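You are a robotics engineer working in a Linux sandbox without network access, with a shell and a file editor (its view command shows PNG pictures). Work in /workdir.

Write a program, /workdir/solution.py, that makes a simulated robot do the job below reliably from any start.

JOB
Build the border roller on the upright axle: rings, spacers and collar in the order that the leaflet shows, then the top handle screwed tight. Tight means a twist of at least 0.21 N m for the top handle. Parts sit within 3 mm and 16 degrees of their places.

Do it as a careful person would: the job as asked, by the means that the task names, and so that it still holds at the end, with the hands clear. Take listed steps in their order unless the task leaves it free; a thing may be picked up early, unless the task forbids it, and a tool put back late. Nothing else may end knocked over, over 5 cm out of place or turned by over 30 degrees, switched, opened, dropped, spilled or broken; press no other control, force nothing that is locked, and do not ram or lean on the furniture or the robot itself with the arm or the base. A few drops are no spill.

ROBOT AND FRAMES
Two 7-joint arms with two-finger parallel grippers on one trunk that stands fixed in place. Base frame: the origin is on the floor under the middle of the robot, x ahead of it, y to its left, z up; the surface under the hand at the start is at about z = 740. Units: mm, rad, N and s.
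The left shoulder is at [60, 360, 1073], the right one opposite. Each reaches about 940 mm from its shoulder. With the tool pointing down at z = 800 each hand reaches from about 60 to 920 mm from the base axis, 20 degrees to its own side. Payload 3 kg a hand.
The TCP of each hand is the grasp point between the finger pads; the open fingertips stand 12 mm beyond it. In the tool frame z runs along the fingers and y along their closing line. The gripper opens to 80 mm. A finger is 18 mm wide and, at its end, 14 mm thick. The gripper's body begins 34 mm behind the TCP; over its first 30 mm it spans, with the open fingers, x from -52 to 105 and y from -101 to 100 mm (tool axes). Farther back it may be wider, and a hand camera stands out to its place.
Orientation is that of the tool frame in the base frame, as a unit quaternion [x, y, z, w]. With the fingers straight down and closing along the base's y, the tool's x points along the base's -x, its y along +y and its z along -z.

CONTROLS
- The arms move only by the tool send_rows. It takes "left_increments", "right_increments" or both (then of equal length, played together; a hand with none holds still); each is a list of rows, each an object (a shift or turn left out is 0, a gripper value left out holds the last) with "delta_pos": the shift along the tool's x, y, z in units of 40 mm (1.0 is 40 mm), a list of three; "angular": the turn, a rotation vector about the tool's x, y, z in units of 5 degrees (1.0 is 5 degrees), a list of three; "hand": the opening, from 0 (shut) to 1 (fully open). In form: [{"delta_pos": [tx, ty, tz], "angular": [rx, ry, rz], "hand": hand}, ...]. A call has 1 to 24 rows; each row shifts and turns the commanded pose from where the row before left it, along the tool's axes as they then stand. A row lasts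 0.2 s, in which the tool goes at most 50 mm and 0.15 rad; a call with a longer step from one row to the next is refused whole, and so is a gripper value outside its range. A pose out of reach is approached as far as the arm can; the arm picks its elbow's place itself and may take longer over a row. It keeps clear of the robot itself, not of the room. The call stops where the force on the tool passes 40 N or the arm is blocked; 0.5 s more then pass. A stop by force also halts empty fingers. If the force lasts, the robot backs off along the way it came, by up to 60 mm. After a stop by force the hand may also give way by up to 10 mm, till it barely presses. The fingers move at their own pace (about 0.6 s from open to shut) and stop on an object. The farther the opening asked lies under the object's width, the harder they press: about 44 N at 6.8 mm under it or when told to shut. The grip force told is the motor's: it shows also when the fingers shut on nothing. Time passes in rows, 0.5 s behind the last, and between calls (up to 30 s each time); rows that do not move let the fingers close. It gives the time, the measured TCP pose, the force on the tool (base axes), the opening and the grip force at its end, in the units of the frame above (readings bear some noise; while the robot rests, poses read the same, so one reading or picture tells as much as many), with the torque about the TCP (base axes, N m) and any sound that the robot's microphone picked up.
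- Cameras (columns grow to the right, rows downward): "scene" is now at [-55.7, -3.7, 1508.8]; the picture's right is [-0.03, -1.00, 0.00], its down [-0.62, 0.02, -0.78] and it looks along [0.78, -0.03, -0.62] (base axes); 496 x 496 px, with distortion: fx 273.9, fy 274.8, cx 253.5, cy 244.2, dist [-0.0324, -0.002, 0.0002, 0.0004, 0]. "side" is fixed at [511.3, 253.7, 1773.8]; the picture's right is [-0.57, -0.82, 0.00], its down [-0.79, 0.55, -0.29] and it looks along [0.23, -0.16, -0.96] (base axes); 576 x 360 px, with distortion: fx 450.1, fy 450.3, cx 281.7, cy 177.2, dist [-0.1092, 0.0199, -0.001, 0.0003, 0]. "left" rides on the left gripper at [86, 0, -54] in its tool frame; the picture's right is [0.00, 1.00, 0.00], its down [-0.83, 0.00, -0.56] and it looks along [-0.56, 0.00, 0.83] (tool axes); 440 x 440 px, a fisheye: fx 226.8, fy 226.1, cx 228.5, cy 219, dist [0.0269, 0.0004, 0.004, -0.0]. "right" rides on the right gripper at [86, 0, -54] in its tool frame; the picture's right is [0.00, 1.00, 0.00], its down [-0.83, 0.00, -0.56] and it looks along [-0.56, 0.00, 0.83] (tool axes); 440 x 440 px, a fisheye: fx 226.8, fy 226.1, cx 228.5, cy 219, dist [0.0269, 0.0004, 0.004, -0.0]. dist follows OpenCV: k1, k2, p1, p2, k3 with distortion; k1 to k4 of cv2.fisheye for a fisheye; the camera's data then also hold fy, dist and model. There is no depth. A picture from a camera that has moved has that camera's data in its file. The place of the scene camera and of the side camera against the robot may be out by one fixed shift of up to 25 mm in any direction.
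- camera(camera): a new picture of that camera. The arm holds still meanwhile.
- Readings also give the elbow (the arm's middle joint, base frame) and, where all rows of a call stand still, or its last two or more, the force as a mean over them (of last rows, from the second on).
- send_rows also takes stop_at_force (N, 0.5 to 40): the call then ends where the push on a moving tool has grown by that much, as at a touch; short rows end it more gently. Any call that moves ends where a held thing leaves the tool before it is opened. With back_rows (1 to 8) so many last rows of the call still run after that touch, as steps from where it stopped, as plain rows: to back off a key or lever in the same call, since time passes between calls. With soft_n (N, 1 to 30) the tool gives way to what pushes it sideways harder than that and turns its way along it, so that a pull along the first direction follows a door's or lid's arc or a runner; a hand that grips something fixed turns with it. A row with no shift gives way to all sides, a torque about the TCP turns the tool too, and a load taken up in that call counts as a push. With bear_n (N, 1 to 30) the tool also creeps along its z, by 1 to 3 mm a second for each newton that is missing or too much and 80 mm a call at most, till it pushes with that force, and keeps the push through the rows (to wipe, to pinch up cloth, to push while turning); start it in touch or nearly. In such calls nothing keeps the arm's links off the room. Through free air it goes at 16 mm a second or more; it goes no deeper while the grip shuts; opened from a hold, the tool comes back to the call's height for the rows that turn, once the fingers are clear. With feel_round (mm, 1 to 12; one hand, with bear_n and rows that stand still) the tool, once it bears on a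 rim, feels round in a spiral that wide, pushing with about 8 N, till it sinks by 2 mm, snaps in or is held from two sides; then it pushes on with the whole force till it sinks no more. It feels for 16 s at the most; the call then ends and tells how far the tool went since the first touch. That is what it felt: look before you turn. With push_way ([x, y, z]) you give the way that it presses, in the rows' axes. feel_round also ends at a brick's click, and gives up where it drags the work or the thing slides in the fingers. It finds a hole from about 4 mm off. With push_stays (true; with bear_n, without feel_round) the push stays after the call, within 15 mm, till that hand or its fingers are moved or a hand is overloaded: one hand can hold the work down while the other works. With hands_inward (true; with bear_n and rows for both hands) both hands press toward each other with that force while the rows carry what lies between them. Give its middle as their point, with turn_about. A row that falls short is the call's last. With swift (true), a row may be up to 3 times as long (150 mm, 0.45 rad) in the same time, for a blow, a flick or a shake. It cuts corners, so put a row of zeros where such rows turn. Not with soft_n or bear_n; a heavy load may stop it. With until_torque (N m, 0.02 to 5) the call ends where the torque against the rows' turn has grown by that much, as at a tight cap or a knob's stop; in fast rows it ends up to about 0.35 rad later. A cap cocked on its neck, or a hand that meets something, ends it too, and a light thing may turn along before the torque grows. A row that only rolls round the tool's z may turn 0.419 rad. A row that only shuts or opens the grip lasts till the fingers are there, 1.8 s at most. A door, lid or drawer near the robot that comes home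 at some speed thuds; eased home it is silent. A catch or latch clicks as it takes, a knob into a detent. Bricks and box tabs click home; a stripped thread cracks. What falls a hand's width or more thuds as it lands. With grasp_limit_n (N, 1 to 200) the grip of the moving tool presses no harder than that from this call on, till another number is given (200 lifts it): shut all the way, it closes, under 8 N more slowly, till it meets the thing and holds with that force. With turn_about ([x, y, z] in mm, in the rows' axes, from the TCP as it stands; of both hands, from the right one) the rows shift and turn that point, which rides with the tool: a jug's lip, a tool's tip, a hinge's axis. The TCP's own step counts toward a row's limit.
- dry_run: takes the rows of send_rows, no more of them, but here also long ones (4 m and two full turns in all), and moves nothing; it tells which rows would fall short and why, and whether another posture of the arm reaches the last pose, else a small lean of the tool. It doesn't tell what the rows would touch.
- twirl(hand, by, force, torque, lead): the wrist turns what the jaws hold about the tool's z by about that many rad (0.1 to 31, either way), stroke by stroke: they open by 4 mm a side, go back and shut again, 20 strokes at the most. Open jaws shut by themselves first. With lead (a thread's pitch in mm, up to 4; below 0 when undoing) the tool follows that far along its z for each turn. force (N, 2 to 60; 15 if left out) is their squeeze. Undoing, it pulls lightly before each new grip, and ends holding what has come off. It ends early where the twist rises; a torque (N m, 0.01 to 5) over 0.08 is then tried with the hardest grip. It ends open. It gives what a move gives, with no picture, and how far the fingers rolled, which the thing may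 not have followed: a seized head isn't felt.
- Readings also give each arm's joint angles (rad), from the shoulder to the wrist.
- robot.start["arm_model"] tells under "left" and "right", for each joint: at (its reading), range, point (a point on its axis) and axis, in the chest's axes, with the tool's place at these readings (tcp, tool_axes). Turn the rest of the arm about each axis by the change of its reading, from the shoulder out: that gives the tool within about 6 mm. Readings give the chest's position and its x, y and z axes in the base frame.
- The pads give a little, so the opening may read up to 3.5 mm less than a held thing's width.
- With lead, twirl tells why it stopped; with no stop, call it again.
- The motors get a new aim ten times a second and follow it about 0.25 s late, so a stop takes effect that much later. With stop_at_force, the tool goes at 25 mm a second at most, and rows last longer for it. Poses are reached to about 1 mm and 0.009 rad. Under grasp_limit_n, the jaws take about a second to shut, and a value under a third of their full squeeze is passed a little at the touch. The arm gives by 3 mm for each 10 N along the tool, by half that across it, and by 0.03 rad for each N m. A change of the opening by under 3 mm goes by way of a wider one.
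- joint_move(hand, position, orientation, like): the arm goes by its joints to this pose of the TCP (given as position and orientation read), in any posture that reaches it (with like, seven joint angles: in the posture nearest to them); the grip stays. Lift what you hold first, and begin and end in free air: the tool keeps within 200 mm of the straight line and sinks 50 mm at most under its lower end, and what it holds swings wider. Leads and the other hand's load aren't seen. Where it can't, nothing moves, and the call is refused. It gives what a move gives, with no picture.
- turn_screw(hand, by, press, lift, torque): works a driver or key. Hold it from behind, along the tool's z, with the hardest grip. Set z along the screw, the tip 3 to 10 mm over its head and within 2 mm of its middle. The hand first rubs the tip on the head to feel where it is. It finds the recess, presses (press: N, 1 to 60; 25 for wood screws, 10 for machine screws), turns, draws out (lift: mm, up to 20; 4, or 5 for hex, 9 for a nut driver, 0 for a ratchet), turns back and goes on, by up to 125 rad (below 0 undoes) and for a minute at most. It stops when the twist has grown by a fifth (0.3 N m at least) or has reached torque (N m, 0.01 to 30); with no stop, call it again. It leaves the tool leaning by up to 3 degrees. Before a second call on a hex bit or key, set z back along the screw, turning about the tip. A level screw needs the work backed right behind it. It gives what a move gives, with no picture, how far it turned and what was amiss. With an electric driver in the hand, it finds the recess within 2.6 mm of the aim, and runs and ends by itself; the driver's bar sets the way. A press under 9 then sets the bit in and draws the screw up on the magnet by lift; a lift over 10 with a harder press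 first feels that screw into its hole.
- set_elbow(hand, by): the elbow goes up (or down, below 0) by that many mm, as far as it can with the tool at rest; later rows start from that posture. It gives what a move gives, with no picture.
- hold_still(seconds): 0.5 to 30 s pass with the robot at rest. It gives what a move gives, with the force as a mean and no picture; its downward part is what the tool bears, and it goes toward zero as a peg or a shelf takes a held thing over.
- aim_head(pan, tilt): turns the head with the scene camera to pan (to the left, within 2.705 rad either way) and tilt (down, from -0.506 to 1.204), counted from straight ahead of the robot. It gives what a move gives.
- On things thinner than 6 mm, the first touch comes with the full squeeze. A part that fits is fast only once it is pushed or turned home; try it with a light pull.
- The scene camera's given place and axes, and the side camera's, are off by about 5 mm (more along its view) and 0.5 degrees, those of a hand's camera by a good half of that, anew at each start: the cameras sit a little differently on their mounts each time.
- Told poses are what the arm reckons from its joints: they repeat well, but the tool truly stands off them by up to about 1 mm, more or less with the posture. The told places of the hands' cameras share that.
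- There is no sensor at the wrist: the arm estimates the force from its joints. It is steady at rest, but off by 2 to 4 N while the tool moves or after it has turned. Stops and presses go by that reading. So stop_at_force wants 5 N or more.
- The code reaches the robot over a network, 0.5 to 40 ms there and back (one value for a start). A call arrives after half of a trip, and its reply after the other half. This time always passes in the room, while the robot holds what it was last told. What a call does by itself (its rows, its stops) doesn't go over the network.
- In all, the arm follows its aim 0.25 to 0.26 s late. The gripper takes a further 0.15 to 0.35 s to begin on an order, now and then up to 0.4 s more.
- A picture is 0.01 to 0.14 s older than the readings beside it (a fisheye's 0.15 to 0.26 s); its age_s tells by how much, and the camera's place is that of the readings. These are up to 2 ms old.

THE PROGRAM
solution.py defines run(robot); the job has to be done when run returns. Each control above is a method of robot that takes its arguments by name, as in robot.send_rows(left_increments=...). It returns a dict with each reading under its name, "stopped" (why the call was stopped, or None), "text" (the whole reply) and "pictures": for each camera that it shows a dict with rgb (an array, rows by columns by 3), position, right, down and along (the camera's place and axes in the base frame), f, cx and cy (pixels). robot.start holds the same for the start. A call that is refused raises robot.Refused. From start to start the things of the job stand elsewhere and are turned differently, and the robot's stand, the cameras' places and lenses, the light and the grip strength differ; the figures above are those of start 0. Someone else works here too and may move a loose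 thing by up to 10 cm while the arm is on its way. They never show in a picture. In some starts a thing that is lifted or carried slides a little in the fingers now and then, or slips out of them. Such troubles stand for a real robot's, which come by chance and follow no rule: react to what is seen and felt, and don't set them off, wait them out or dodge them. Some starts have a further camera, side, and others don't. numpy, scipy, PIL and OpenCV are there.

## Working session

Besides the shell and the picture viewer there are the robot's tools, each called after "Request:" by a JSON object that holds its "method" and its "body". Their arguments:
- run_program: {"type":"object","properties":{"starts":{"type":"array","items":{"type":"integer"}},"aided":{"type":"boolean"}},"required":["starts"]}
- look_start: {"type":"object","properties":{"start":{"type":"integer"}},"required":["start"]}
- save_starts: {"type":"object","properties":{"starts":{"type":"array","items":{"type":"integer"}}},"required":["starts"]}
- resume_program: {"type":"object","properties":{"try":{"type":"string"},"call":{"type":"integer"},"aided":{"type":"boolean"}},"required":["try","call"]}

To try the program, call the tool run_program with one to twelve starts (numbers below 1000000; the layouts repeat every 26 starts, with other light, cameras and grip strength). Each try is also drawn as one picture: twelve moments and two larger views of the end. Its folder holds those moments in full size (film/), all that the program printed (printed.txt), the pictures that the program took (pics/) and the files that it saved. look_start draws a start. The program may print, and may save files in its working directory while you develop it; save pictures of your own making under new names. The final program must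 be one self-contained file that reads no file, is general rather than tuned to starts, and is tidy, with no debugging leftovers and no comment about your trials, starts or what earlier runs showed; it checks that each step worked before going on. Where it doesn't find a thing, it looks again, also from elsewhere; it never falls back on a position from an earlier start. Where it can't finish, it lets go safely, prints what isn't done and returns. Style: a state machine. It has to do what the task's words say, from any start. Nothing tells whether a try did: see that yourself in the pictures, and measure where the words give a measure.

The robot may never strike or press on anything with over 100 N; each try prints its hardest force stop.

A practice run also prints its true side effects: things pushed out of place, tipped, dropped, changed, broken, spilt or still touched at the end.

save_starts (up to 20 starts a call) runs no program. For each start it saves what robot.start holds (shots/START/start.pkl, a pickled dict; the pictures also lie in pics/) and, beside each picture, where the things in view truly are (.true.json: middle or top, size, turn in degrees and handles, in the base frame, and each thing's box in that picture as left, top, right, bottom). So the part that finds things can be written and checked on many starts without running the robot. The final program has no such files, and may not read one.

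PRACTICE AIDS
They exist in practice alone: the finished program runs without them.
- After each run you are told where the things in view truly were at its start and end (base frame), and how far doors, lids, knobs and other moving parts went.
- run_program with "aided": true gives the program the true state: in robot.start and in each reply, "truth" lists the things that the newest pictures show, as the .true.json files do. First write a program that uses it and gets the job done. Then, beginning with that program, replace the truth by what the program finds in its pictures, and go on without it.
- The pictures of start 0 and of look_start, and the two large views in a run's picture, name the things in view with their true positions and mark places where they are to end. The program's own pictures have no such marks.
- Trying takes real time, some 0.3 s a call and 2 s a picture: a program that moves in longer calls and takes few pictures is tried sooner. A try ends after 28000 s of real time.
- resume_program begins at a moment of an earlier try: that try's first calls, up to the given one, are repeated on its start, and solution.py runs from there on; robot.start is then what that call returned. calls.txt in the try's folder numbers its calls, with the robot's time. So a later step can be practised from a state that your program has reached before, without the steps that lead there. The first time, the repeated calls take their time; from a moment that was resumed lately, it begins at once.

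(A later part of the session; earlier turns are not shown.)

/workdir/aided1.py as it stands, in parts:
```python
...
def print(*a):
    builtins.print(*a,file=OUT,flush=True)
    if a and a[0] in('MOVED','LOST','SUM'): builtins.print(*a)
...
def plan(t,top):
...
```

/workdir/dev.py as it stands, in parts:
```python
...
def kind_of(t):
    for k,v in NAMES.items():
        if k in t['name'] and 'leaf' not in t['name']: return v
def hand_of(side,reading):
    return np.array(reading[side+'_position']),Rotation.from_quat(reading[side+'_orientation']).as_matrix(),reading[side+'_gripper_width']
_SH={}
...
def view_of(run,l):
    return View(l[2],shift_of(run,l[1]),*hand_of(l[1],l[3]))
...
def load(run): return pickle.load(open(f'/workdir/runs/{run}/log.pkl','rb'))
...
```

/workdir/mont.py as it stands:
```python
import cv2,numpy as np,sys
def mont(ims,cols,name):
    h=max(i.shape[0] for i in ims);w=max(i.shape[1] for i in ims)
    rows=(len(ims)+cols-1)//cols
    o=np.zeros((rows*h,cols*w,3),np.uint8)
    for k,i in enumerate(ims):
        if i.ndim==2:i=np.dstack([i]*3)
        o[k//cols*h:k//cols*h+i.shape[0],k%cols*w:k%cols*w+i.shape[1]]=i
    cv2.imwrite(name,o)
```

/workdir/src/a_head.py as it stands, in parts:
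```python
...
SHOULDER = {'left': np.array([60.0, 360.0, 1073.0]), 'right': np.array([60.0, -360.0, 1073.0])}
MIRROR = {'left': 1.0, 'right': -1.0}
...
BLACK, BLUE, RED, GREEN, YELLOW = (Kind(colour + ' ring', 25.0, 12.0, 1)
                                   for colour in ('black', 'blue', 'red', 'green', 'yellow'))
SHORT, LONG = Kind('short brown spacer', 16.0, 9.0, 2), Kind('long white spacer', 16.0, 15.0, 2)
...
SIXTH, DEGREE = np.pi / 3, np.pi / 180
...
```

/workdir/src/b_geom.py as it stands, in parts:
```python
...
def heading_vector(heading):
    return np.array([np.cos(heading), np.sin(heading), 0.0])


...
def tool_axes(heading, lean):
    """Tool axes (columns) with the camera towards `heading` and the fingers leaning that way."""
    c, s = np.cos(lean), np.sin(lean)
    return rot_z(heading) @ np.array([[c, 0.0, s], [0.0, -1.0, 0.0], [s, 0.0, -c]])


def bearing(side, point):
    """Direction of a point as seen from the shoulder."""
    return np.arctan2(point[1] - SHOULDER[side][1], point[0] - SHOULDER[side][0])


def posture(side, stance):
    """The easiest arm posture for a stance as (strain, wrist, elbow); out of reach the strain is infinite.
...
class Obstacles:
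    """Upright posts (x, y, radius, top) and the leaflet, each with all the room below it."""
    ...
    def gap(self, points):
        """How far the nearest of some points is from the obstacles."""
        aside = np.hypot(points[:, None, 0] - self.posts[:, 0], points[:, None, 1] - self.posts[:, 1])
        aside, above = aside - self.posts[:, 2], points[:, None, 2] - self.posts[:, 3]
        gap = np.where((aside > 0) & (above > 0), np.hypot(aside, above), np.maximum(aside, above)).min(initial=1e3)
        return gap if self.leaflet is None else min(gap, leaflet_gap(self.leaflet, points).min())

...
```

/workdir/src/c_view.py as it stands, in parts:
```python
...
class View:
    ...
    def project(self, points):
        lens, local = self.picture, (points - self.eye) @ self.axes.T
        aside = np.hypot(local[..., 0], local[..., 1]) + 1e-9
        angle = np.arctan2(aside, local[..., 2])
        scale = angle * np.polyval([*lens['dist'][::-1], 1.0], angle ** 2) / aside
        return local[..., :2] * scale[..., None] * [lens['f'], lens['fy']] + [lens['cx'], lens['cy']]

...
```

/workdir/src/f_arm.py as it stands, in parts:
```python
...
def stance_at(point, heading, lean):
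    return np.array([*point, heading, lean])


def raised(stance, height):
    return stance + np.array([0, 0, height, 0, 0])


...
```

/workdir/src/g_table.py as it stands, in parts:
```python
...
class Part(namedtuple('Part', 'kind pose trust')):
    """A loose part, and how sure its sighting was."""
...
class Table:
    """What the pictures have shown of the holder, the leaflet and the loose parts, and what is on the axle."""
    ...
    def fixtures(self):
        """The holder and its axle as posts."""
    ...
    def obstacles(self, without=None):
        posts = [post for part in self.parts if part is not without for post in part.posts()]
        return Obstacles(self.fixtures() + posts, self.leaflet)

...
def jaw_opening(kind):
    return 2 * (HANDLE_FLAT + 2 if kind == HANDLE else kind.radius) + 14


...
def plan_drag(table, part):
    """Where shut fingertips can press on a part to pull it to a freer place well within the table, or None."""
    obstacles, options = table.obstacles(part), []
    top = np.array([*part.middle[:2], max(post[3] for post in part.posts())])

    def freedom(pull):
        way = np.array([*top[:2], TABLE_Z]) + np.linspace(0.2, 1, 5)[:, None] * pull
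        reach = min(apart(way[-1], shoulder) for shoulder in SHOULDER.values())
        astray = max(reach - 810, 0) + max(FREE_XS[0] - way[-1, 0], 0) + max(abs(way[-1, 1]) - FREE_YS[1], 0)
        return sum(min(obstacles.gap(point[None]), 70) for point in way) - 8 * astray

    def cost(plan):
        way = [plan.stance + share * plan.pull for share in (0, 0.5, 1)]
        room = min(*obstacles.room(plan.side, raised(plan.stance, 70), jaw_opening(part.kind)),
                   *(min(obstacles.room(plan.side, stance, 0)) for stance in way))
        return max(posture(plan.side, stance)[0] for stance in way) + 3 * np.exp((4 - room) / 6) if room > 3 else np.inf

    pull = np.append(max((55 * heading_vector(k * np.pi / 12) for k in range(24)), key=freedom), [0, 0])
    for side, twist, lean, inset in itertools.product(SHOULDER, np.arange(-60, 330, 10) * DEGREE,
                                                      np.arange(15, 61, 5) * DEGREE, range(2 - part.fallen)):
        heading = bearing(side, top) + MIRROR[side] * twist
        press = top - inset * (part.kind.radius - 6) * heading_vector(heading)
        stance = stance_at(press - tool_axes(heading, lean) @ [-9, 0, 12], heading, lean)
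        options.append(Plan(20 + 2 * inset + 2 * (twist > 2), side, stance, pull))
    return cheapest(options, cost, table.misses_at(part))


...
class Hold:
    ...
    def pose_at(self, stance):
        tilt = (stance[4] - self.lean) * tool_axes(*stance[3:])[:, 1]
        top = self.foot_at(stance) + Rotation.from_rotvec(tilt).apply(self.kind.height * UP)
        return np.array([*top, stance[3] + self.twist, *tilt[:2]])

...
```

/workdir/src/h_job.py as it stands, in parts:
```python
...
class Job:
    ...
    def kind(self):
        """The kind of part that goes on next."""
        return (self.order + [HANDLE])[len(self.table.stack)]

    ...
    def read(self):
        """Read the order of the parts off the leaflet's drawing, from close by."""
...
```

Request:
{"method": "run_program", "body": {"starts": [128,154,104,105,106,108,112,113,116,119], "aided": true}}

```text
start 128: the program ran to its end; ended at 701 s after 437 calls; force stops 0; side effects: none; picture: runs/024_start128/film.png
truly, at the start (base frame, mm): line pattern ring middle [797.0, 261.0, 746.0], turned -102.0 degrees; short spacer middle [627.0, -252.0, 744.0], turned -80.0 degrees; wave pattern ring middle [678.0, -107.0, 746.0], turned -19.0 degrees; long spacer middle [775.0, 382.0, 747.0], turned -25.0 degrees; dot pattern ring middle [919.0, -196.0, 746.0], turned -16.0 degrees; long spacer middle [887.0, -73.0, 747.0], turned 20.0 degrees; diamond pattern ring middle [666.0, 173.0, 746.0], turned 22.0 degrees; short spacer middle [777.0, 188.0, 744.0], turned -3.0 degrees; bar pattern ring middle [654.0, 290.0, 746.0], turned 23.0 degrees; brass collar middle [630.0, -341.0, 744.0], turned 54.0 degrees; top handle middle [790.0, -353.0, 773.0], turned 90.0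 degrees; roller axle middle [777.0, 10.0, 845.0], turned -90.0 degrees
truly, at the end (base frame, mm): line pattern ring middle [777.0, 10.0, 822.0], turned -153.0 degrees; short spacer middle [777.0, 10.0, 832.0], turned 27.0 degrees; wave pattern ring middle [777.0, 10.0, 843.0], turned 25.0 degrees; long spacer middle [777.0, 10.0, 883.0], turned -92.0 degrees; dot pattern ring middle [777.0, 10.0, 870.0], turned -34.0 degrees; long spacer middle [777.0, 10.0, 856.0], turned -34.0 degrees; diamond pattern ring middle [777.0, 10.0, 897.0], turned -34.0 degrees; short spacer middle [777.0, 10.0, 907.0], turned -35.0 degrees; bar pattern ring middle [777.0, 10.0, 918.0], turned -95.0 degrees; brass collar middle [777.0, 10.0, 928.0], turned 145.0 degrees; top handle middle [777.0, 10.0, 966.0], turned 167.0 degrees; short bar middle [747.0, -597.0, 756.0], turned 0.0 degrees; long bar middle [747.0, -649.0, 756.0], turned 0.0 degrees; bar rest middle [747.0, -675.0, 746.0], turned -90.0 degrees; border roller leaflet middle [1075.0, 248.0, 873.0], turned -103.0 degrees; short bar middle [747.0, -701.0, 756.0], turned 0.0 degrees
Done: the roller is built and its handle is tight.
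ODD 6:carry>recover

start 154: the program ran to its end; ended at 694 s after 441 calls; force stops 0; side effects: none; picture: runs/024_start154/film.png
truly, at the start (base frame, mm): line pattern ring middle [796.0, 261.0, 746.0], turned -102.0 degrees; short spacer middle [627.0, -251.0, 744.0], turned -80.0 degrees; wave pattern ring middle [678.0, -106.0, 746.0], turned -19.0 degrees; long spacer middle [775.0, 382.0, 747.0], turned -25.0 degrees; dot pattern ring middle [919.0, -196.0, 746.0], turned -16.0 degrees; long spacer middle [887.0, -73.0, 747.0], turned 20.0 degrees; diamond pattern ring middle [666.0, 173.0, 746.0], turned 22.0 degrees; short spacer middle [777.0, 188.0, 744.0], turned -3.0 degrees; bar pattern ring middle [654.0, 291.0, 746.0], turned 23.0 degrees; brass collar middle [630.0, -341.0, 744.0], turned 54.0 degrees; top handle middle [790.0, -352.0, 773.0], turned 90.0 degrees; roller axle middle [777.0, 10.0, 845.0], turned -90.0 degrees
truly, at the end (base frame, mm): line pattern ring middle [777.0, 11.0, 822.0], turned -153.0 degrees; short spacer middle [777.0, 10.0, 907.0], turned 26.0 degrees; wave pattern ring middle [777.0, 10.0, 843.0], turned 22.0 degrees; long spacer middle [777.0, 10.0, 883.0], turned -94.0 degrees; dot pattern ring middle [777.0, 10.0, 870.0], turned -33.0 degrees; long spacer middle [777.0, 11.0, 856.0], turned -35.0 degrees; diamond pattern ring middle [777.0, 10.0, 897.0], turned -95.0 degrees; short spacer middle [777.0, 11.0, 832.0], turned -93.0 degrees; bar pattern ring middle [777.0, 10.0, 918.0], turned -95.0 degrees; brass collar middle [777.0, 10.0, 928.0], turned 144.0 degrees; top handle middle [777.0, 10.0, 966.0], turned 151.0 degrees; short bar middle [747.0, -597.0, 756.0],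 turned 0.0 degrees; long bar middle [747.0, -649.0, 756.0], turned 0.0 degrees; bar rest middle [747.0, -675.0, 746.0], turned -90.0 degrees; border roller leaflet middle [1075.0, 249.0, 873.0], turned -103.0 degrees; short bar middle [747.0, -701.0, 756.0], turned 0.0 degrees
Done: the roller is built and its handle is tight.
ODD HEARD(thud) 4:carry>recover

start 104: the program ran to its end; ended at 649 s after 423 calls; force stops 0; side effects: none; picture: runs/024_start104/film.png
truly, at the start (base frame, mm): line pattern ring middle [823.0, 273.0, 746.0], turned -66.0 degrees; short spacer middle [829.0, -298.0, 744.0], turned -77.0 degrees; wave pattern ring middle [722.0, -189.0, 746.0], turned -90.0 degrees; long spacer middle [659.0, 377.0, 747.0], turned -71.0 degrees; dot pattern ring middle [900.0, -145.0, 746.0], turned -9.0 degrees; long spacer middle [794.0, -131.0, 747.0], turned -43.0 degrees; diamond pattern ring middle [656.0, 135.0, 746.0], turned 40.0 degrees; short spacer middle [849.0, 66.0, 744.0], turned 54.0 degrees; bar pattern ring middle [706.0, 228.0, 746.0], turned 20.0 degrees; brass collar middle [611.0, -358.0, 744.0], turned 76.0 degrees; top handle middle [800.0, -351.0, 773.0], turned 101.0 degrees; roller axle middle [777.0, 10.0, 845.0], turned -90.0 degrees
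truly, at the end (base frame, mm): line pattern ring middle [777.0, 10.0, 822.0], turned -153.0 degrees; short spacer middle [777.0, 10.0, 907.0], turned 26.0 degrees; wave pattern ring middle [777.0, 10.0, 843.0], turned -33.0 degrees; long spacer middle [777.0, 10.0, 883.0], turned 146.0 degrees; dot pattern ring middle [777.0, 10.0, 870.0], turned -34.0 degrees; long spacer middle [777.0, 10.0, 856.0], turned -33.0 degrees; diamond pattern ring middle [777.0, 10.0, 897.0], turned -34.0 degrees; short spacer middle [777.0, 10.0, 832.0], turned 87.0 degrees; bar pattern ring middle [777.0, 10.0, 918.0], turned -95.0 degrees; brass collar middle [777.0, 10.0, 928.0], turned -155.0 degrees; top handle middle [777.0, 10.0, 966.0], turned 152.0 degrees; short bar middle [747.0, -597.0, 756.0], turned 0.0 degrees; long bar middle [747.0, -649.0, 756.0], turned 0.0 degrees; bar rest middle [747.0, -675.0, 746.0], turned -90.0 degrees; short bar middle [747.0, -701.0, 756.0], turned 0.0 degrees; roller axle middle [777.0, 10.0, 845.0], turned -93.0 degrees
Done: the roller is built and its handle is tight.
ODD 1:hover>choose

start 105: the program ran to its end; ended at 611 s after 414 calls; force stops 0; side effects: none; picture: runs/024_start105/film.png
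truly, at the start (base frame, mm): line pattern ring middle [835.0, 232.0, 746.0], turned -106.0 degrees; short spacer middle [641.0, -151.0, 744.0], turned -107.0 degrees; wave pattern ring middle [694.0, -70.0, 746.0], turned -84.0 degrees; long spacer middle [876.0, 374.0, 747.0], turned -31.0 degrees; dot pattern ring middle [808.0, -243.0, 746.0], turned 8.0 degrees; long spacer middle [764.0, -153.0, 747.0], turned -4.0 degrees; diamond pattern ring middle [660.0, 38.0, 746.0], turned -11.0 degrees; short spacer middle [747.0, 130.0, 744.0], turned 26.0 degrees; bar pattern ring middle [745.0, 263.0, 746.0], turned 75.0 degrees; brass collar middle [705.0, -321.0, 744.0], turned 40.0 degrees; top handle middle [877.0, -309.0, 773.0], turned 101.0 degrees; roller axle middle [777.0, 10.0, 845.0], turned -90.0 degrees
truly, at the end (base frame, mm): line pattern ring middle [777.0, 10.0, 822.0], turned -154.0 degrees; short spacer middle [777.0, 10.0, 907.0], turned -34.0 degrees; wave pattern ring middle [777.0, 11.0, 843.0], turned -94.0 degrees; long spacer middle [777.0, 11.0, 856.0], turned -34.0 degrees; dot pattern ring middle [777.0, 10.0, 870.0], turned 26.0 degrees; long spacer middle [777.0, 10.0, 883.0], turned 27.0 degrees; diamond pattern ring middle [777.0, 10.0, 897.0], turned -32.0 degrees; short spacer middle [777.0, 10.0, 832.0], turned 26.0 degrees; bar pattern ring middle [777.0, 10.0, 918.0], turned -35.0 degrees; brass collar middle [777.0, 10.0, 928.0], turned 145.0 degrees; top handle middle [777.0, 10.0, 966.0], turned 101.0 degrees; short bar middle [747.0, -597.0, 756.0], turned 0.0 degrees; long bar middle [747.0, -649.0, 756.0], turned 0.0 degrees; bar rest middle [747.0, -675.0, 746.0], turned -90.0 degrees; short bar middle [747.0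, -701.0, 756.0], turned 0.0 degrees; border roller leaflet middle [983.0, 111.0, 873.0], turned -91.0 degrees
Done: the roller is built and its handle is tight.
ODD

start 106: the program ran to its end; ended at 627 s after 422 calls; force stops 0; side effects: none; picture: runs/024_start106/film.png
truly, at the start (base frame, mm): line pattern ring middle [808.0, 252.0, 746.0], turned -86.0 degrees; short spacer middle [679.0, -269.0, 744.0], turned -68.0 degrees; wave pattern ring middle [627.0, -74.0, 746.0], turned -60.0 degrees; long spacer middle [670.0, 356.0, 747.0], turned -9.0 degrees; dot pattern ring middle [835.0, -277.0, 746.0], turned -6.0 degrees; long spacer middle [761.0, -99.0, 747.0], turned -38.0 degrees; diamond pattern ring middle [647.0, 143.0, 746.0], turned -7.0 degrees; short spacer middle [862.0, 122.0, 744.0], turned 14.0 degrees; bar pattern ring middle [648.0, 251.0, 746.0], turned 15.0 degrees; brass collar middle [624.0, -258.0, 744.0], turned 91.0 degrees; top handle middle [900.0, -350.0, 773.0], turned 71.0 degrees; roller axle middle [777.0, 10.0, 845.0], turned -90.0 degrees
truly, at the end (base frame, mm): line pattern ring middle [777.0, 10.0, 822.0], turned -153.0 degrees; short spacer middle [777.0, 10.0, 907.0], turned -33.0 degrees; wave pattern ring middle [777.0, 10.0, 843.0], turned 27.0 degrees; long spacer middle [777.0, 10.0, 883.0], turned -153.0 degrees; dot pattern ring middle [777.0, 10.0, 870.0], turned 26.0 degrees; long spacer middle [777.0, 10.0, 856.0], turned -34.0 degrees; diamond pattern ring middle [777.0, 10.0, 897.0], turned -94.0 degrees; short spacer middle [777.0, 10.0, 832.0], turned -33.0 degrees; bar pattern ring middle [777.0, 10.0, 918.0], turned -95.0 degrees; brass collar middle [777.0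, 10.0, 928.0], turned -154.0 degrees; top handle middle [777.0, 10.0, 966.0], turned 89.0 degrees; short bar middle [747.0, -597.0, 756.0], turned 0.0 degrees; long bar middle [747.0, -649.0, 756.0], turned 0.0 degrees; bar rest middle [747.0, -675.0, 746.0], turned -90.0 degrees; border roller leaflet middle [1053.0, 206.0, 873.0], turned -73.0 degrees; short bar middle [747.0, -701.0, 756.0], turned 0.0 degrees
Done: the roller is built and its handle is tight.
ODD

start 108: the program ran to its end; ended at 653 s after 428 calls; force stops 0; side effects: none; picture: runs/024_start108/film.png
truly, at the start (base frame, mm): line pattern ring middle [845.0, 242.0, 746.0], turned -125.0 degrees; short spacer middle [748.0, -117.0, 744.0], turned -100.0 degrees; wave pattern ring middle [626.0, -81.0, 746.0], turned -37.0 degrees; long spacer middle [736.0, 246.0, 747.0], turned -26.0 degrees; dot pattern ring middle [911.0, -119.0, 746.0], turned 15.0 degrees; long spacer middle [803.0, -138.0, 747.0], turned -27.0 degrees; diamond pattern ring middle [746.0, 133.0, 746.0], turned 15.0 degrees; short spacer middle [887.0, 101.0, 744.0], turned 64.0 degrees; bar pattern ring middle [662.0, 141.0, 746.0], turned 64.0 degrees; brass collar middle [635.0, -344.0, 744.0], turned 90.0 degrees; top handle middle [745.0, -375.0, 773.0], turned 93.0 degrees
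truly, at the end (base frame, mm): line pattern ring middle [777.0, 10.0, 822.0], turned 147.0 degrees; short spacer middle [777.0, 11.0, 907.0], turned -95.0 degrees; wave pattern ring middle [777.0, 11.0, 843.0], turned 27.0 degrees; long spacer middle [777.0, 10.0, 883.0], turned -94.0 degrees; dot pattern ring middle [777.0, 10.0, 870.0], turned 27.0 degrees; long spacer middle [777.0, 10.0, 856.0], turned -93.0 degrees; diamond pattern ring middle [777.0, 10.0, 897.0], turned 26.0 degrees; short spacer middle [777.0, 10.0, 832.0], turned 26.0 degrees; bar pattern ring middle [777.0, 10.0, 918.0], turned -35.0 degrees; brass collar middle [777.0, 10.0, 928.0], turned 145.0 degrees; top handle middle [777.0, 10.0, 966.0], turned 162.0 degrees; short bar middle [747.0, -597.0, 756.0], turned 0.0 degrees; long bar middle [747.0, -649.0, 756.0], turned 0.0 degrees; bar rest middle [747.0, -675.0, 746.0], turned -90.0 degrees; short bar middle [747.0, -701.0, 756.0], turned 0.0 degrees; border roller leaflet middle [1065.0, 160.0, 873.0], turned -83.0 degrees
Done: the roller is built and its handle is tight.
ODD 3:pick>back_off

start 112: the program ran to its end; ended at 606 s after 413 calls; force stops 0; side effects: none; picture: runs/024_start112/film.png
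truly, at the start (base frame, mm): line pattern ring middle [822.0, 270.0, 746.0], turned -76.0 degrees; short spacer middle [698.0, -267.0, 744.0], turned -101.0 degrees; wave pattern ring middle [719.0, -133.0, 746.0], turned -24.0 degrees; long spacer middle [892.0, 364.0, 747.0], turned -4.0 degrees; dot pattern ring middle [796.0, -232.0, 746.0], turned 10.0 degrees; long spacer middle [882.0, -90.0, 747.0], turned -9.0 degrees; diamond pattern ring middle [736.0, 173.0, 746.0], turned 49.0 degrees; short spacer middle [860.0, 173.0, 744.0], turned 19.0 degrees; bar pattern ring middle [736.0, 262.0, 746.0], turned 62.0 degrees; brass collar middle [704.0, -388.0, 744.0], turned 60.0 degrees; top handle middle [807.0, -318.0, 773.0], turned 124.0 degrees; roller axle middle [777.0, 10.0, 845.0], turned -90.0 degrees
truly, at the end (base frame, mm): line pattern ring middle [777.0, 10.0, 822.0], turned -154.0 degrees; short spacer middle [777.0, 10.0, 907.0], turned 24.0 degrees; wave pattern ring middle [777.0, 10.0, 843.0], turned -33.0 degrees; long spacer middle [777.0, 10.0, 883.0], turned -33.0 degrees; dot pattern ring middle [777.0, 10.0, 870.0], turned 27.0 degrees; long spacer middle [777.0, 10.0, 856.0], turned -33.0 degrees; diamond pattern ring middle [777.0, 10.0, 897.0], turned 26.0 degrees; short spacer middle [777.0, 10.0, 832.0], turned -34.0 degrees; bar pattern ring middle [777.0, 10.0, 918.0], turned -36.0 degrees; brass collar middle [777.0, 10.0, 928.0], turned 84.0 degrees; top handle middle [777.0, 10.0, 966.0], turned 154.0 degrees; short bar middle [747.0, -597.0, 756.0], turned 0.0 degrees; long bar middle [747.0, -649.0, 756.0], turned 0.0 degrees; border roller leaflet middle [1036.0, 213.0, 873.0], turned -93.0 degrees; bar rest middle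 [747.0, -675.0, 746.0], turned -90.0 degrees; short bar middle [747.0, -701.0, 756.0], turned 0.0 degrees
Done: the roller is built and its handle is tight.
ODD

start 113: the program ran to its end; ended at 630 s after 418 calls; force stops 0; side effects: none; picture: runs/024_start113/film.png
truly, at the start (base frame, mm): line pattern ring middle [808.0, 261.0, 746.0], turned -103.0 degrees; short spacer middle [599.0, -133.0, 744.0], turned -100.0 degrees; wave pattern ring middle [704.0, -153.0, 746.0], turned -79.0 degrees; long spacer middle [851.0, 334.0, 747.0], turned -20.0 degrees; dot pattern ring middle [798.0, -249.0, 746.0], turned -60.0 degrees; long spacer middle [778.0, -108.0, 747.0], turned 19.0 degrees; diamond pattern ring middle [614.0, 136.0, 746.0], turned 8.0 degrees; short spacer middle [816.0, 114.0, 744.0], turned 42.0 degrees; bar pattern ring middle [681.0, 255.0, 746.0], turned 48.0 degrees; brass collar middle [642.0, -346.0, 744.0], turned 66.0 degrees; top handle middle [745.0, -351.0, 773.0], turned 107.0 degrees; roller axle middle [777.0, 10.0, 845.0], turned -90.0 degrees
truly, at the end (base frame, mm): line pattern ring middle [777.0, 10.0, 822.0], turned -148.0 degrees; short spacer middle [777.0, 10.0, 907.0], turned -29.0 degrees; wave pattern ring middle [777.0, 10.0, 843.0], turned -28.0 degrees; long spacer middle [777.0, 10.0, 883.0], turned -89.0 degrees; dot pattern ring middle [777.0, 10.0, 870.0], turned 31.0 degrees; long spacer middle [777.0, 10.0, 856.0], turned 32.0 degrees; diamond pattern ring middle [777.0, 10.0, 897.0], turned -87.0 degrees; short spacer middle [777.0, 10.0, 832.0], turned 92.0 degrees; bar pattern ring middle [777.0, 10.0, 918.0], turned -30.0 degrees; brass collar middle [777.0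, 10.0, 928.0], turned 152.0 degrees; top handle middle [777.0, 10.0, 966.0], turned 153.0 degrees; short bar middle [747.0, -597.0, 756.0], turned 0.0 degrees; long bar middle [747.0, -649.0, 756.0], turned 0.0 degrees; border roller leaflet middle [1041.0, 241.0, 873.0], turned -77.0 degrees; bar rest middle [747.0, -675.0, 746.0], turned -90.0 degrees; short bar middle [747.0, -701.0, 756.0], turned 0.0 degrees
Done: the roller is built and its handle is tight.
ODD

start 116: the program ran to its end; ended at 662 s after 445 calls; force stops 0; side effects: none; picture: runs/024_start116/film.png
truly, at the start (base frame, mm): line pattern ring middle [813.0, 263.0, 746.0], turned -63.0 degrees; short spacer middle [645.0, -171.0, 744.0], turned -51.0 degrees; wave pattern ring middle [745.0, -134.0, 746.0], turned -63.0 degrees; long spacer middle [678.0, 369.0, 747.0], turned -76.0 degrees; dot pattern ring middle [831.0, -251.0, 746.0], turned -29.0 degrees; long spacer middle [819.0, -169.0, 747.0], turned -35.0 degrees; diamond pattern ring middle [638.0, 33.0, 746.0], turned 11.0 degrees; short spacer middle [858.0, 133.0, 744.0], turned 56.0 degrees; bar pattern ring middle [726.0, 241.0, 746.0], turned 32.0 degrees; brass collar middle [642.0, -258.0, 744.0], turned 65.0 degrees; top handle middle [836.0, -375.0, 773.0], turned 118.0 degrees; roller axle middle [777.0, 10.0, 845.0], turned -90.0 degrees
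truly, at the end (base frame, mm): line pattern ring middle [777.0, 10.0, 822.0], turned -153.0 degrees; short spacer middle [777.0, 10.0, 907.0], turned -35.0 degrees; wave pattern ring middle [777.0, 10.0, 843.0], turned -33.0 degrees; long spacer middle [777.0, 10.0, 883.0], turned 145.0 degrees; dot pattern ring middle [777.0, 10.0, 870.0], turned 27.0 degrees; long spacer middle [777.0, 10.0, 856.0], turned 27.0 degrees; diamond pattern ring middle [777.0, 10.0, 897.0], turned -34.0 degrees; short spacer middle [777.0, 10.0, 832.0], turned 86.0 degrees; bar pattern ring middle [777.0, 10.0, 918.0], turned -95.0 degrees; brass collar middle [777.0, 10.0, 928.0], turned 145.0 degrees; top handle middle [777.0, 10.0, 966.0], turned 155.0 degrees; short bar middle [747.0, -597.0, 756.0], turned 0.0 degrees; long bar middle [747.0, -649.0, 756.0], turned 0.0 degrees; border roller leaflet middle [1038.0, 196.0, 873.0], turned -98.0 degrees; bar rest middle [747.0, -675.0, 746.0], turned -90.0 degrees; short bar middle [747.0, -701.0, 756.0], turned 0.0 degrees
Done: the roller is built and its handle is tight.
ODD 7:pick>back_off 7:choose>search 9:carry>recover

start 119: the program ran to its end; ended at 675 s after 433 calls; force stops 0; side effects: none; picture: runs/024_start119/film.png
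truly, at the start (base frame, mm): line pattern ring middle [847.0, 271.0, 746.0], turned -102.0 degrees; short spacer middle [623.0, -149.0, 744.0], turned -95.0 degrees; wave pattern ring middle [699.0, -90.0, 746.0], turned -32.0 degrees; long spacer middle [841.0, 348.0, 747.0], turned -20.0 degrees; dot pattern ring middle [797.0, -222.0, 746.0], turned -35.0 degrees; long spacer middle [859.0, -65.0, 747.0], turned 2.0 degrees; diamond pattern ring middle [662.0, 116.0, 746.0], turned 36.0 degrees; short spacer middle [821.0, 113.0, 744.0], turned -9.0 degrees; bar pattern ring middle [750.0, 279.0, 746.0], turned 76.0 degrees; brass collar middle [639.0, -244.0, 744.0], turned 60.0 degrees; top handle middle [756.0, -364.0, 773.0], turned 75.0 degrees; short bar middle [747.0, -597.0, 756.0], turned 0.0 degrees; roller axle middle [777.0, 10.0, 845.0], turned -90.0 degrees
truly, at the end (base frame, mm): line pattern ring middle [777.0, 11.0, 822.0], turned -153.0 degrees; short spacer middle [777.0, 10.0, 907.0], turned 25.0 degrees; wave pattern ring middle [777.0, 10.0, 843.0], turned -34.0 degrees; long spacer middle [777.0, 10.0, 883.0], turned -94.0 degrees; dot pattern ring middle [777.0, 10.0, 870.0], turned 26.0 degrees; long spacer middle [777.0, 11.0, 856.0], turned -34.0 degrees; diamond pattern ring middle [777.0, 10.0, 897.0], turned -35.0 degrees; short spacer middle [777.0, 10.0, 832.0], turned 27.0 degrees; bar pattern ring middle [777.0, 10.0, 918.0], turned 26.0 degrees; brass collar middle [777.0, 10.0, 928.0], turned 145.0 degrees; top handle middle [777.0, 10.0, 966.0], turned 162.0 degrees; short bar middle [747.0, -597.0, 756.0], turned 0.0 degrees; long bar middle [747.0, -649.0, 756.0], turned 0.0 degrees; bar rest middle [747.0, -675.0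, 746.0], turned -90.0 degrees; border roller leaflet middle [1043.0, 190.0, 873.0], turned -80.0 degrees; short bar middle [747.0, -701.0, 756.0], turned 0.0 degrees
Done: the roller is built and its handle is tight.
ODD 0:pick>back_off
```

```bash
cd /workdir; cat > an2.py <<'EOF'
import re,sys,glob,numpy as np
for f in sorted(sum([glob.glob(f'runs/{r}_start*/out.txt') for r in sys.argv[1:]],[])):
    t=open(f).read()
    if '== finish' not in t: continue
    seg=t[t.rindex('== screw'):t.index('== finish')]
    rows=[(float(m[1]),float(m[2]),float(m[3]),m[4]) for m in re.finditer(r' h(-?\d+) .*? Tz (\S+) w (\S+) (stopped)?',seg)]
    strokes=[];cur=[]
    for h,tz,w,st in rows:
        if w>30:
            if cur: strokes.append(cur); cur=[]
        else: cur.append((h,tz,w,st))
    strokes.append(cur); last=strokes[-1]; k=len(last)-1
    base=[s[k][1] for s in strokes[3:-2] if len(s)>k]
    print(f[5:-8],len(strokes),'base %.2f sd %.2f'%(np.mean(base),np.std(base)),'last',[(int(h),round(tz-np.mean([s[i][1] for s in strokes[3:-2]]),2),w,st and 'S' or '') for i,(h,tz,w,st) in enumerate(last)][1:])
EOF
python an2.py 022 024; python - <<'EOF'
from dev import *
from collections import Counter
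for run in ('021_start4','021_start10','021_start9','021_start23'):
    L=load(run); print(run,[(t['name'][:5],t['tilt']) for t in L[-1][4] if kind_of(t)])
print(L[-1][4][0])
EOF
```

```text
022_start120 25 base 0.03 sd 0.09 last [(30, np.float64(0.17), 23.8, ''), (10, np.float64(0.74), 24.5, ''), (-10, np.float64(0.17), 26.9, '')]
022_start121 25 base 0.04 sd 0.09 last [(29, np.float64(0.06), 23.6, ''), (10, np.float64(0.54), 23.9, ''), (-9, np.float64(0.77), 25.7, '')]
022_start122 25 base 0.02 sd 0.13 last [(29, np.float64(0.15), 23.8, ''), (9, np.float64(0.4), 25.8, '')]
022_start123 25 base 0.03 sd 0.09 last [(29, np.float64(0.28), 23.8, ''), (10, np.float64(0.38), 24.1, ''), (-11, np.float64(0.33), 27.0, '')]
022_start124 25 base -0.00 sd 0.12 last [(29, np.float64(0.26), 23.6, ''), (10, np.float64(0.52), 23.6, ''), (-10, np.float64(0.7), 25.9, '')]
022_start125 26 base -0.00 sd 0.13 last [(30, np.float64(0.53), 27.1, '')]
022_start126 25 base -0.06 sd 0.13 last [(29, np.float64(0.08), 23.9, ''), (10, np.float64(0.44), 25.0, '')]
022_start127 25 base 0.02 sd 0.09 last [(29, np.float64(0.13), 23.8, ''), (10, np.float64(0.53), 23.8, ''), (-10, np.float64(0.74), 25.2, '')]
022_start129 25 base -0.03 sd 0.14 last [(29, np.float64(0.1), 23.8, ''), (10, np.float64(0.55), 23.8, ''), (-10, np.float64(0.36), 26.4, '')]
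024_start104 25 base 0.03 sd 0.12 last [(29, np.float64(0.22), 23.7, ''), (10, np.float64(0.48), 23.7, ''), (-10, np.float64(0.67), 25.5, '')]
024_start105 25 base 0.00 sd 0.08 last [(29, np.float64(0.41), 23.8, ''), (10, np.float64(0.48), 23.9, ''), (-10, np.float64(0.31), 26.9, '')]
024_start106 26 base 0.01 sd 0.08 last [(32, np.float64(0.1), 27.1, 'S')]
024_start108 25 base 0.02 sd 0.08 last [(29, np.float64(0.41), 23.8, ''), (10, np.float64(0.15), 24.1, ''), (-10, np.float64(0.37), 27.0, '')]
024_start112 25 base 0.01 sd 0.08 last [(29, np.float64(0.33), 23.8, ''), (10, np.float64(0.38), 23.8, ''), (-10, np.float64(0.42), 26.2, '')]
024_start113 26 base 0.03 sd 0.08 last [(46, np.float64(-0.14), 26.5, 'S')]
024_start116 25 base 0.01 sd 0.13 last [(29, np.float64(0.19), 23.7, ''), (9, np.float64(0.46), 23.7, ''), (-10, np.float64(0.4), 26.3, '')]
024_start119 25 base 0.03 sd 0.14 last [(30, np.float64(0.12), 23.8, ''), (10, np.float64(0.49), 24.3, ''), (-10, np.float64(0.21), 27.0, '')]
024_start128 25 base -0.04 sd 0.12 last [(30, np.float64(0.31), 23.8, ''), (10, np.float64(0.7), 24.8, ''), (-10, np.float64(0.27), 27.2, '')]
024_start154 25 base 0.06 sd 0.11 last [(29, np.float64(0.05), 23.8, ''), (10, np.float64(0.54), 23.8, ''), (-10, np.float64(0.54), 25.4, '')]
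021_start4 [('line ', 0), ('short', 0), ('wave ', 0), ('long ', 0), ('dot p', 0), ('long ', 0), ('diamo', 0), ('short', 0), ('bar p', 0), ('brass', 0), ('top h', 0)]
021_start10 [('line ', 0), ('short', 0), ('wave ', 0), ('long ', 0), ('dot p', 0), ('long ', 180), ('diamo', 0), ('short', 0), ('bar p', 0), ('brass', 0), ('top h', 0)]
021_start9 [('line ', 0), ('short', 0), ('wave ', 0), ('long ', 0), ('dot p', 0), ('long ', 0), ('diamo', 0), ('short', 0), ('bar p', 0), ('brass', 0), ('top h', 0)]
021_start23 [('line ', 180), ('short', 0), ('wave ', 0), ('long ', 0), ('dot p', 180), ('long ', 0), ('diamo', 0), ('short', 0), ('bar p', 0), ('brass', 0), ('top h', 0)]
{'name': 'line pattern ring', 'centre': [777.0, 11.0, 822.0], 'size': [50.0, 50.0, 12.0], 'yaw': -150.0, 'tilt': 180, 'foot_top_z': [816.0, 828.0]}
```

```bash
cd /workdir && python - <<'EOF'
from dev import *
ims=[]
for run,key in (('021_start23','line'),('021_start23','dot p'),('021_start10','long sp')):
    L=load(run)
    for flipped in (0,1):
        best=None
        for l in L:
            for t in l[4] or []:
                if key in t['name'] and abs(t['tilt']-180*flipped)<2 and t['centre'][2]<760 and l[5][0]=='pick':
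                    d=np.linalg.norm(np.array(t['centre'])-l[2]['position'])
                    if best is None or d<best[0]: best=(d,l,t)
        d,l,t=best; v=view_of(run,l); c=v.project(np.array(t['centre'],float)); M=np.array([[2.4,0,(85-c[0])*2.4],[0,2.4,(85-c[1])*2.4]])
        im=cv2.warpAffine(l[2]['rgb'][...,::-1].copy(),M,(408,408),flags=cv2.INTER_CUBIC); cv2.putText(im,f'{key} {t["tilt"]}',(5,20),0,.6,(0,255,255),2); ims.append(im)
mont(ims[0::2]+ims[1::2],3,'v/a.png')
EOF
```

```text
(no output)
```

View /workdir/v/a.png

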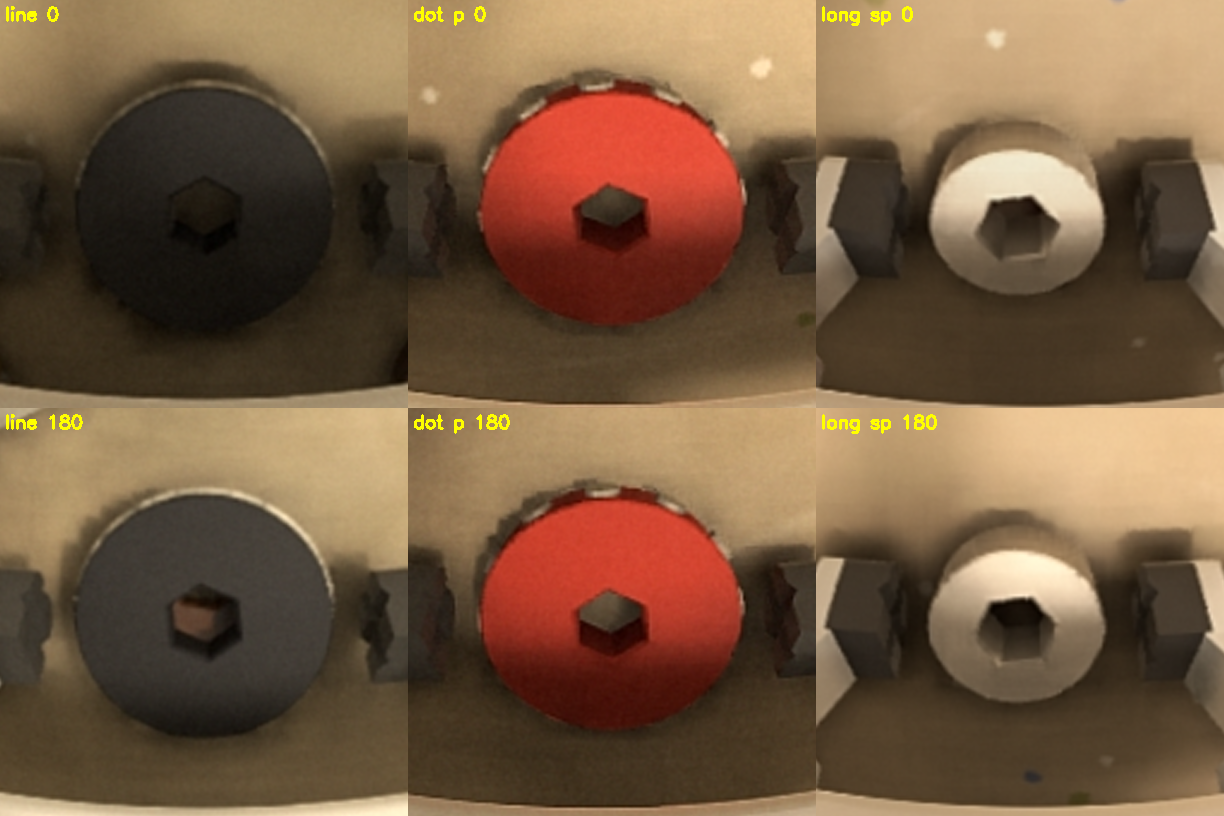

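```bash
cd /workdir && cat > t37.py <<'EOF'
from dev import *
def reach(aside,inset,side='right',b=0.2):
    best=(0,)
    for lean in np.arange(25,81,5)*DEGREE:
        for tw in np.arange(-80,81,5)*DEGREE:
            h=b+MIRROR[side]*tw
            for d in range(max(880,best[0]+2),1000,2):
                top=SHOULDER[side]+d*heading_vector(b); top[2]=752
                st=stance_at(top-inset*heading_vector(b)-tool_axes(h,lean)@[-9,aside,12],h,lean)
                c=posture(side,st)[0]
                if c==np.inf: break
                room=Obstacles([],None).room(side,st,80)[1]
                if room>3: best=(d,round(lean/DEGREE),round(tw/DEGREE),round(c,1),round(room))
    return best
for a in (0,47,-47): print(a,reach(a,19))
EOF
python t37.py
```

```text
0 (916, 55, 15, np.float64(4.1), 9)
47 (928, 50, -20, np.float64(7.9), 16)
-47 (938, 60, 30, np.float64(5.3), 3)
```

```bash
cd /workdir && cp src/g_table.py /tmp/g_old.py && python - <<'EOF'
p='src/g_table.py'; s=open(p).read()
def rep(a,b):
    global s
    assert s.count(a)==1,(s.count(a),a); s=s.replace(a,b)
rep('"""Where shut fingertips can press on a part to pull it to a freer place well within the table, or None."""',
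    '"""Where a fingertip of the open hand can press on a part to pull it to a freer place, or None."""')
rep('''        room = min(*obstacles.room(plan.side, raised(plan.stance, 70), jaw_opening(part.kind)),
                   *(min(obstacles.room(plan.side, stance, 0)) for stance in way))
''','''        room = np.min([obstacles.room(plan.side, stance, 80) for stance in (raised(plan.stance, 70), *way)])
''')
rep('''    for side, twist, lean, inset in itertools.product(SHOULDER, np.arange(-60, 330, 10) * DEGREE,
                                                      np.arange(15, 61, 5) * DEGREE, range(2 - part.fallen)):
        heading = bearing(side, top) + MIRROR[side] * twist
        press = top - inset * (part.kind.radius - 6) * heading_vector(heading)
        stance = stance_at(press - tool_axes(heading, lean) @ [-9, 0, 12], heading, lean)
''','''    for side, twist, lean, finger, inset in itertools.product(
            SHOULDER, np.arange(-60, 330, 10) * DEGREE, np.arange(20, 61, 10) * DEGREE, (-47, 47), range(2 - part.fallen)):
        heading = bearing(side, top) + MIRROR[side] * twist
        press = top - inset * (part.kind.radius - 6) * heading_vector(bearing(side, top))
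        stance = stance_at(press - tool_axes(heading, lean) @ [-9, finger, 12], heading, lean)
''')
open(p,'w').write(s)
EOF
cat > t38.py <<'EOF'
from dev import *
T=Table(); T.holder=pose_at(777,10,740,0); T.stack=[BLACK,SHORT,BLUE,LONG]
k=[RED,SHORT][int(sys.argv[1])]; t0=time.time(); n=0
for x in range(970,690,-20):
    row=''
    for y in range(130,0,-20):
        p=Part(k,pose_at(x,y,740+k.height),1)
        if Obstacles(T.fixtures(),None).gap(np.array([[x,y,742.]]))<k.radius-14: row+='  #'; continue
        T.parts=[p]; pl=plan_drag(T,p); row+='  .' if pl is None else ' %2d'%(pl.cost-20); n+=1
    print(x,row)
print((time.time()-t0)/n)
EOF
python t38.py 0 > /tmp/a0 & python t38.py 1 > /tmp/a1; wait; paste /tmp/a0 /tmp/a1
```

```text
970  11  .  .  .  .  .  .	970   .  .  .  .  .  .  .
950   3  4  8  .  .  .  .	950   5  .  .  .  .  .  .
930   1  2  3  6  .  .  .	930   2  3  5  .  .  .  .
910   0  1  1  3  7  .  .	910   0  1  2  4  .  .  .
890   0  0  0  1  8  .  .	890   0  0  0  2  8  .  .
870   0  0  0  2 10  .  .	870   0  0  0  2  .  .  .
850   0  0  0  4  5 10  .	850   0  0  0  5  7  .  .
830   0  0  1  2  4  .  .	830   0  0  1  2  4  .  .
810   0  0  1  2  #  #  #	810   0  0  1  2  #  #  #
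790   0  0  1  #  #  #  #	790   0  0  1  #  #  #  #
770   0  0  1  #  #  #  #	770   0  0  1  #  #  #  #
750   0  0  0  1  #  #  #	750   0  0  0  1  #  #  #
730   0  0  0  0  1  #  #	730   0  0  0  0  1  3  2
710   0  0  0  0  0  0  0	710   0  0  0  0  0  0  0
0.4772400768791757	0.5081809787523179
```

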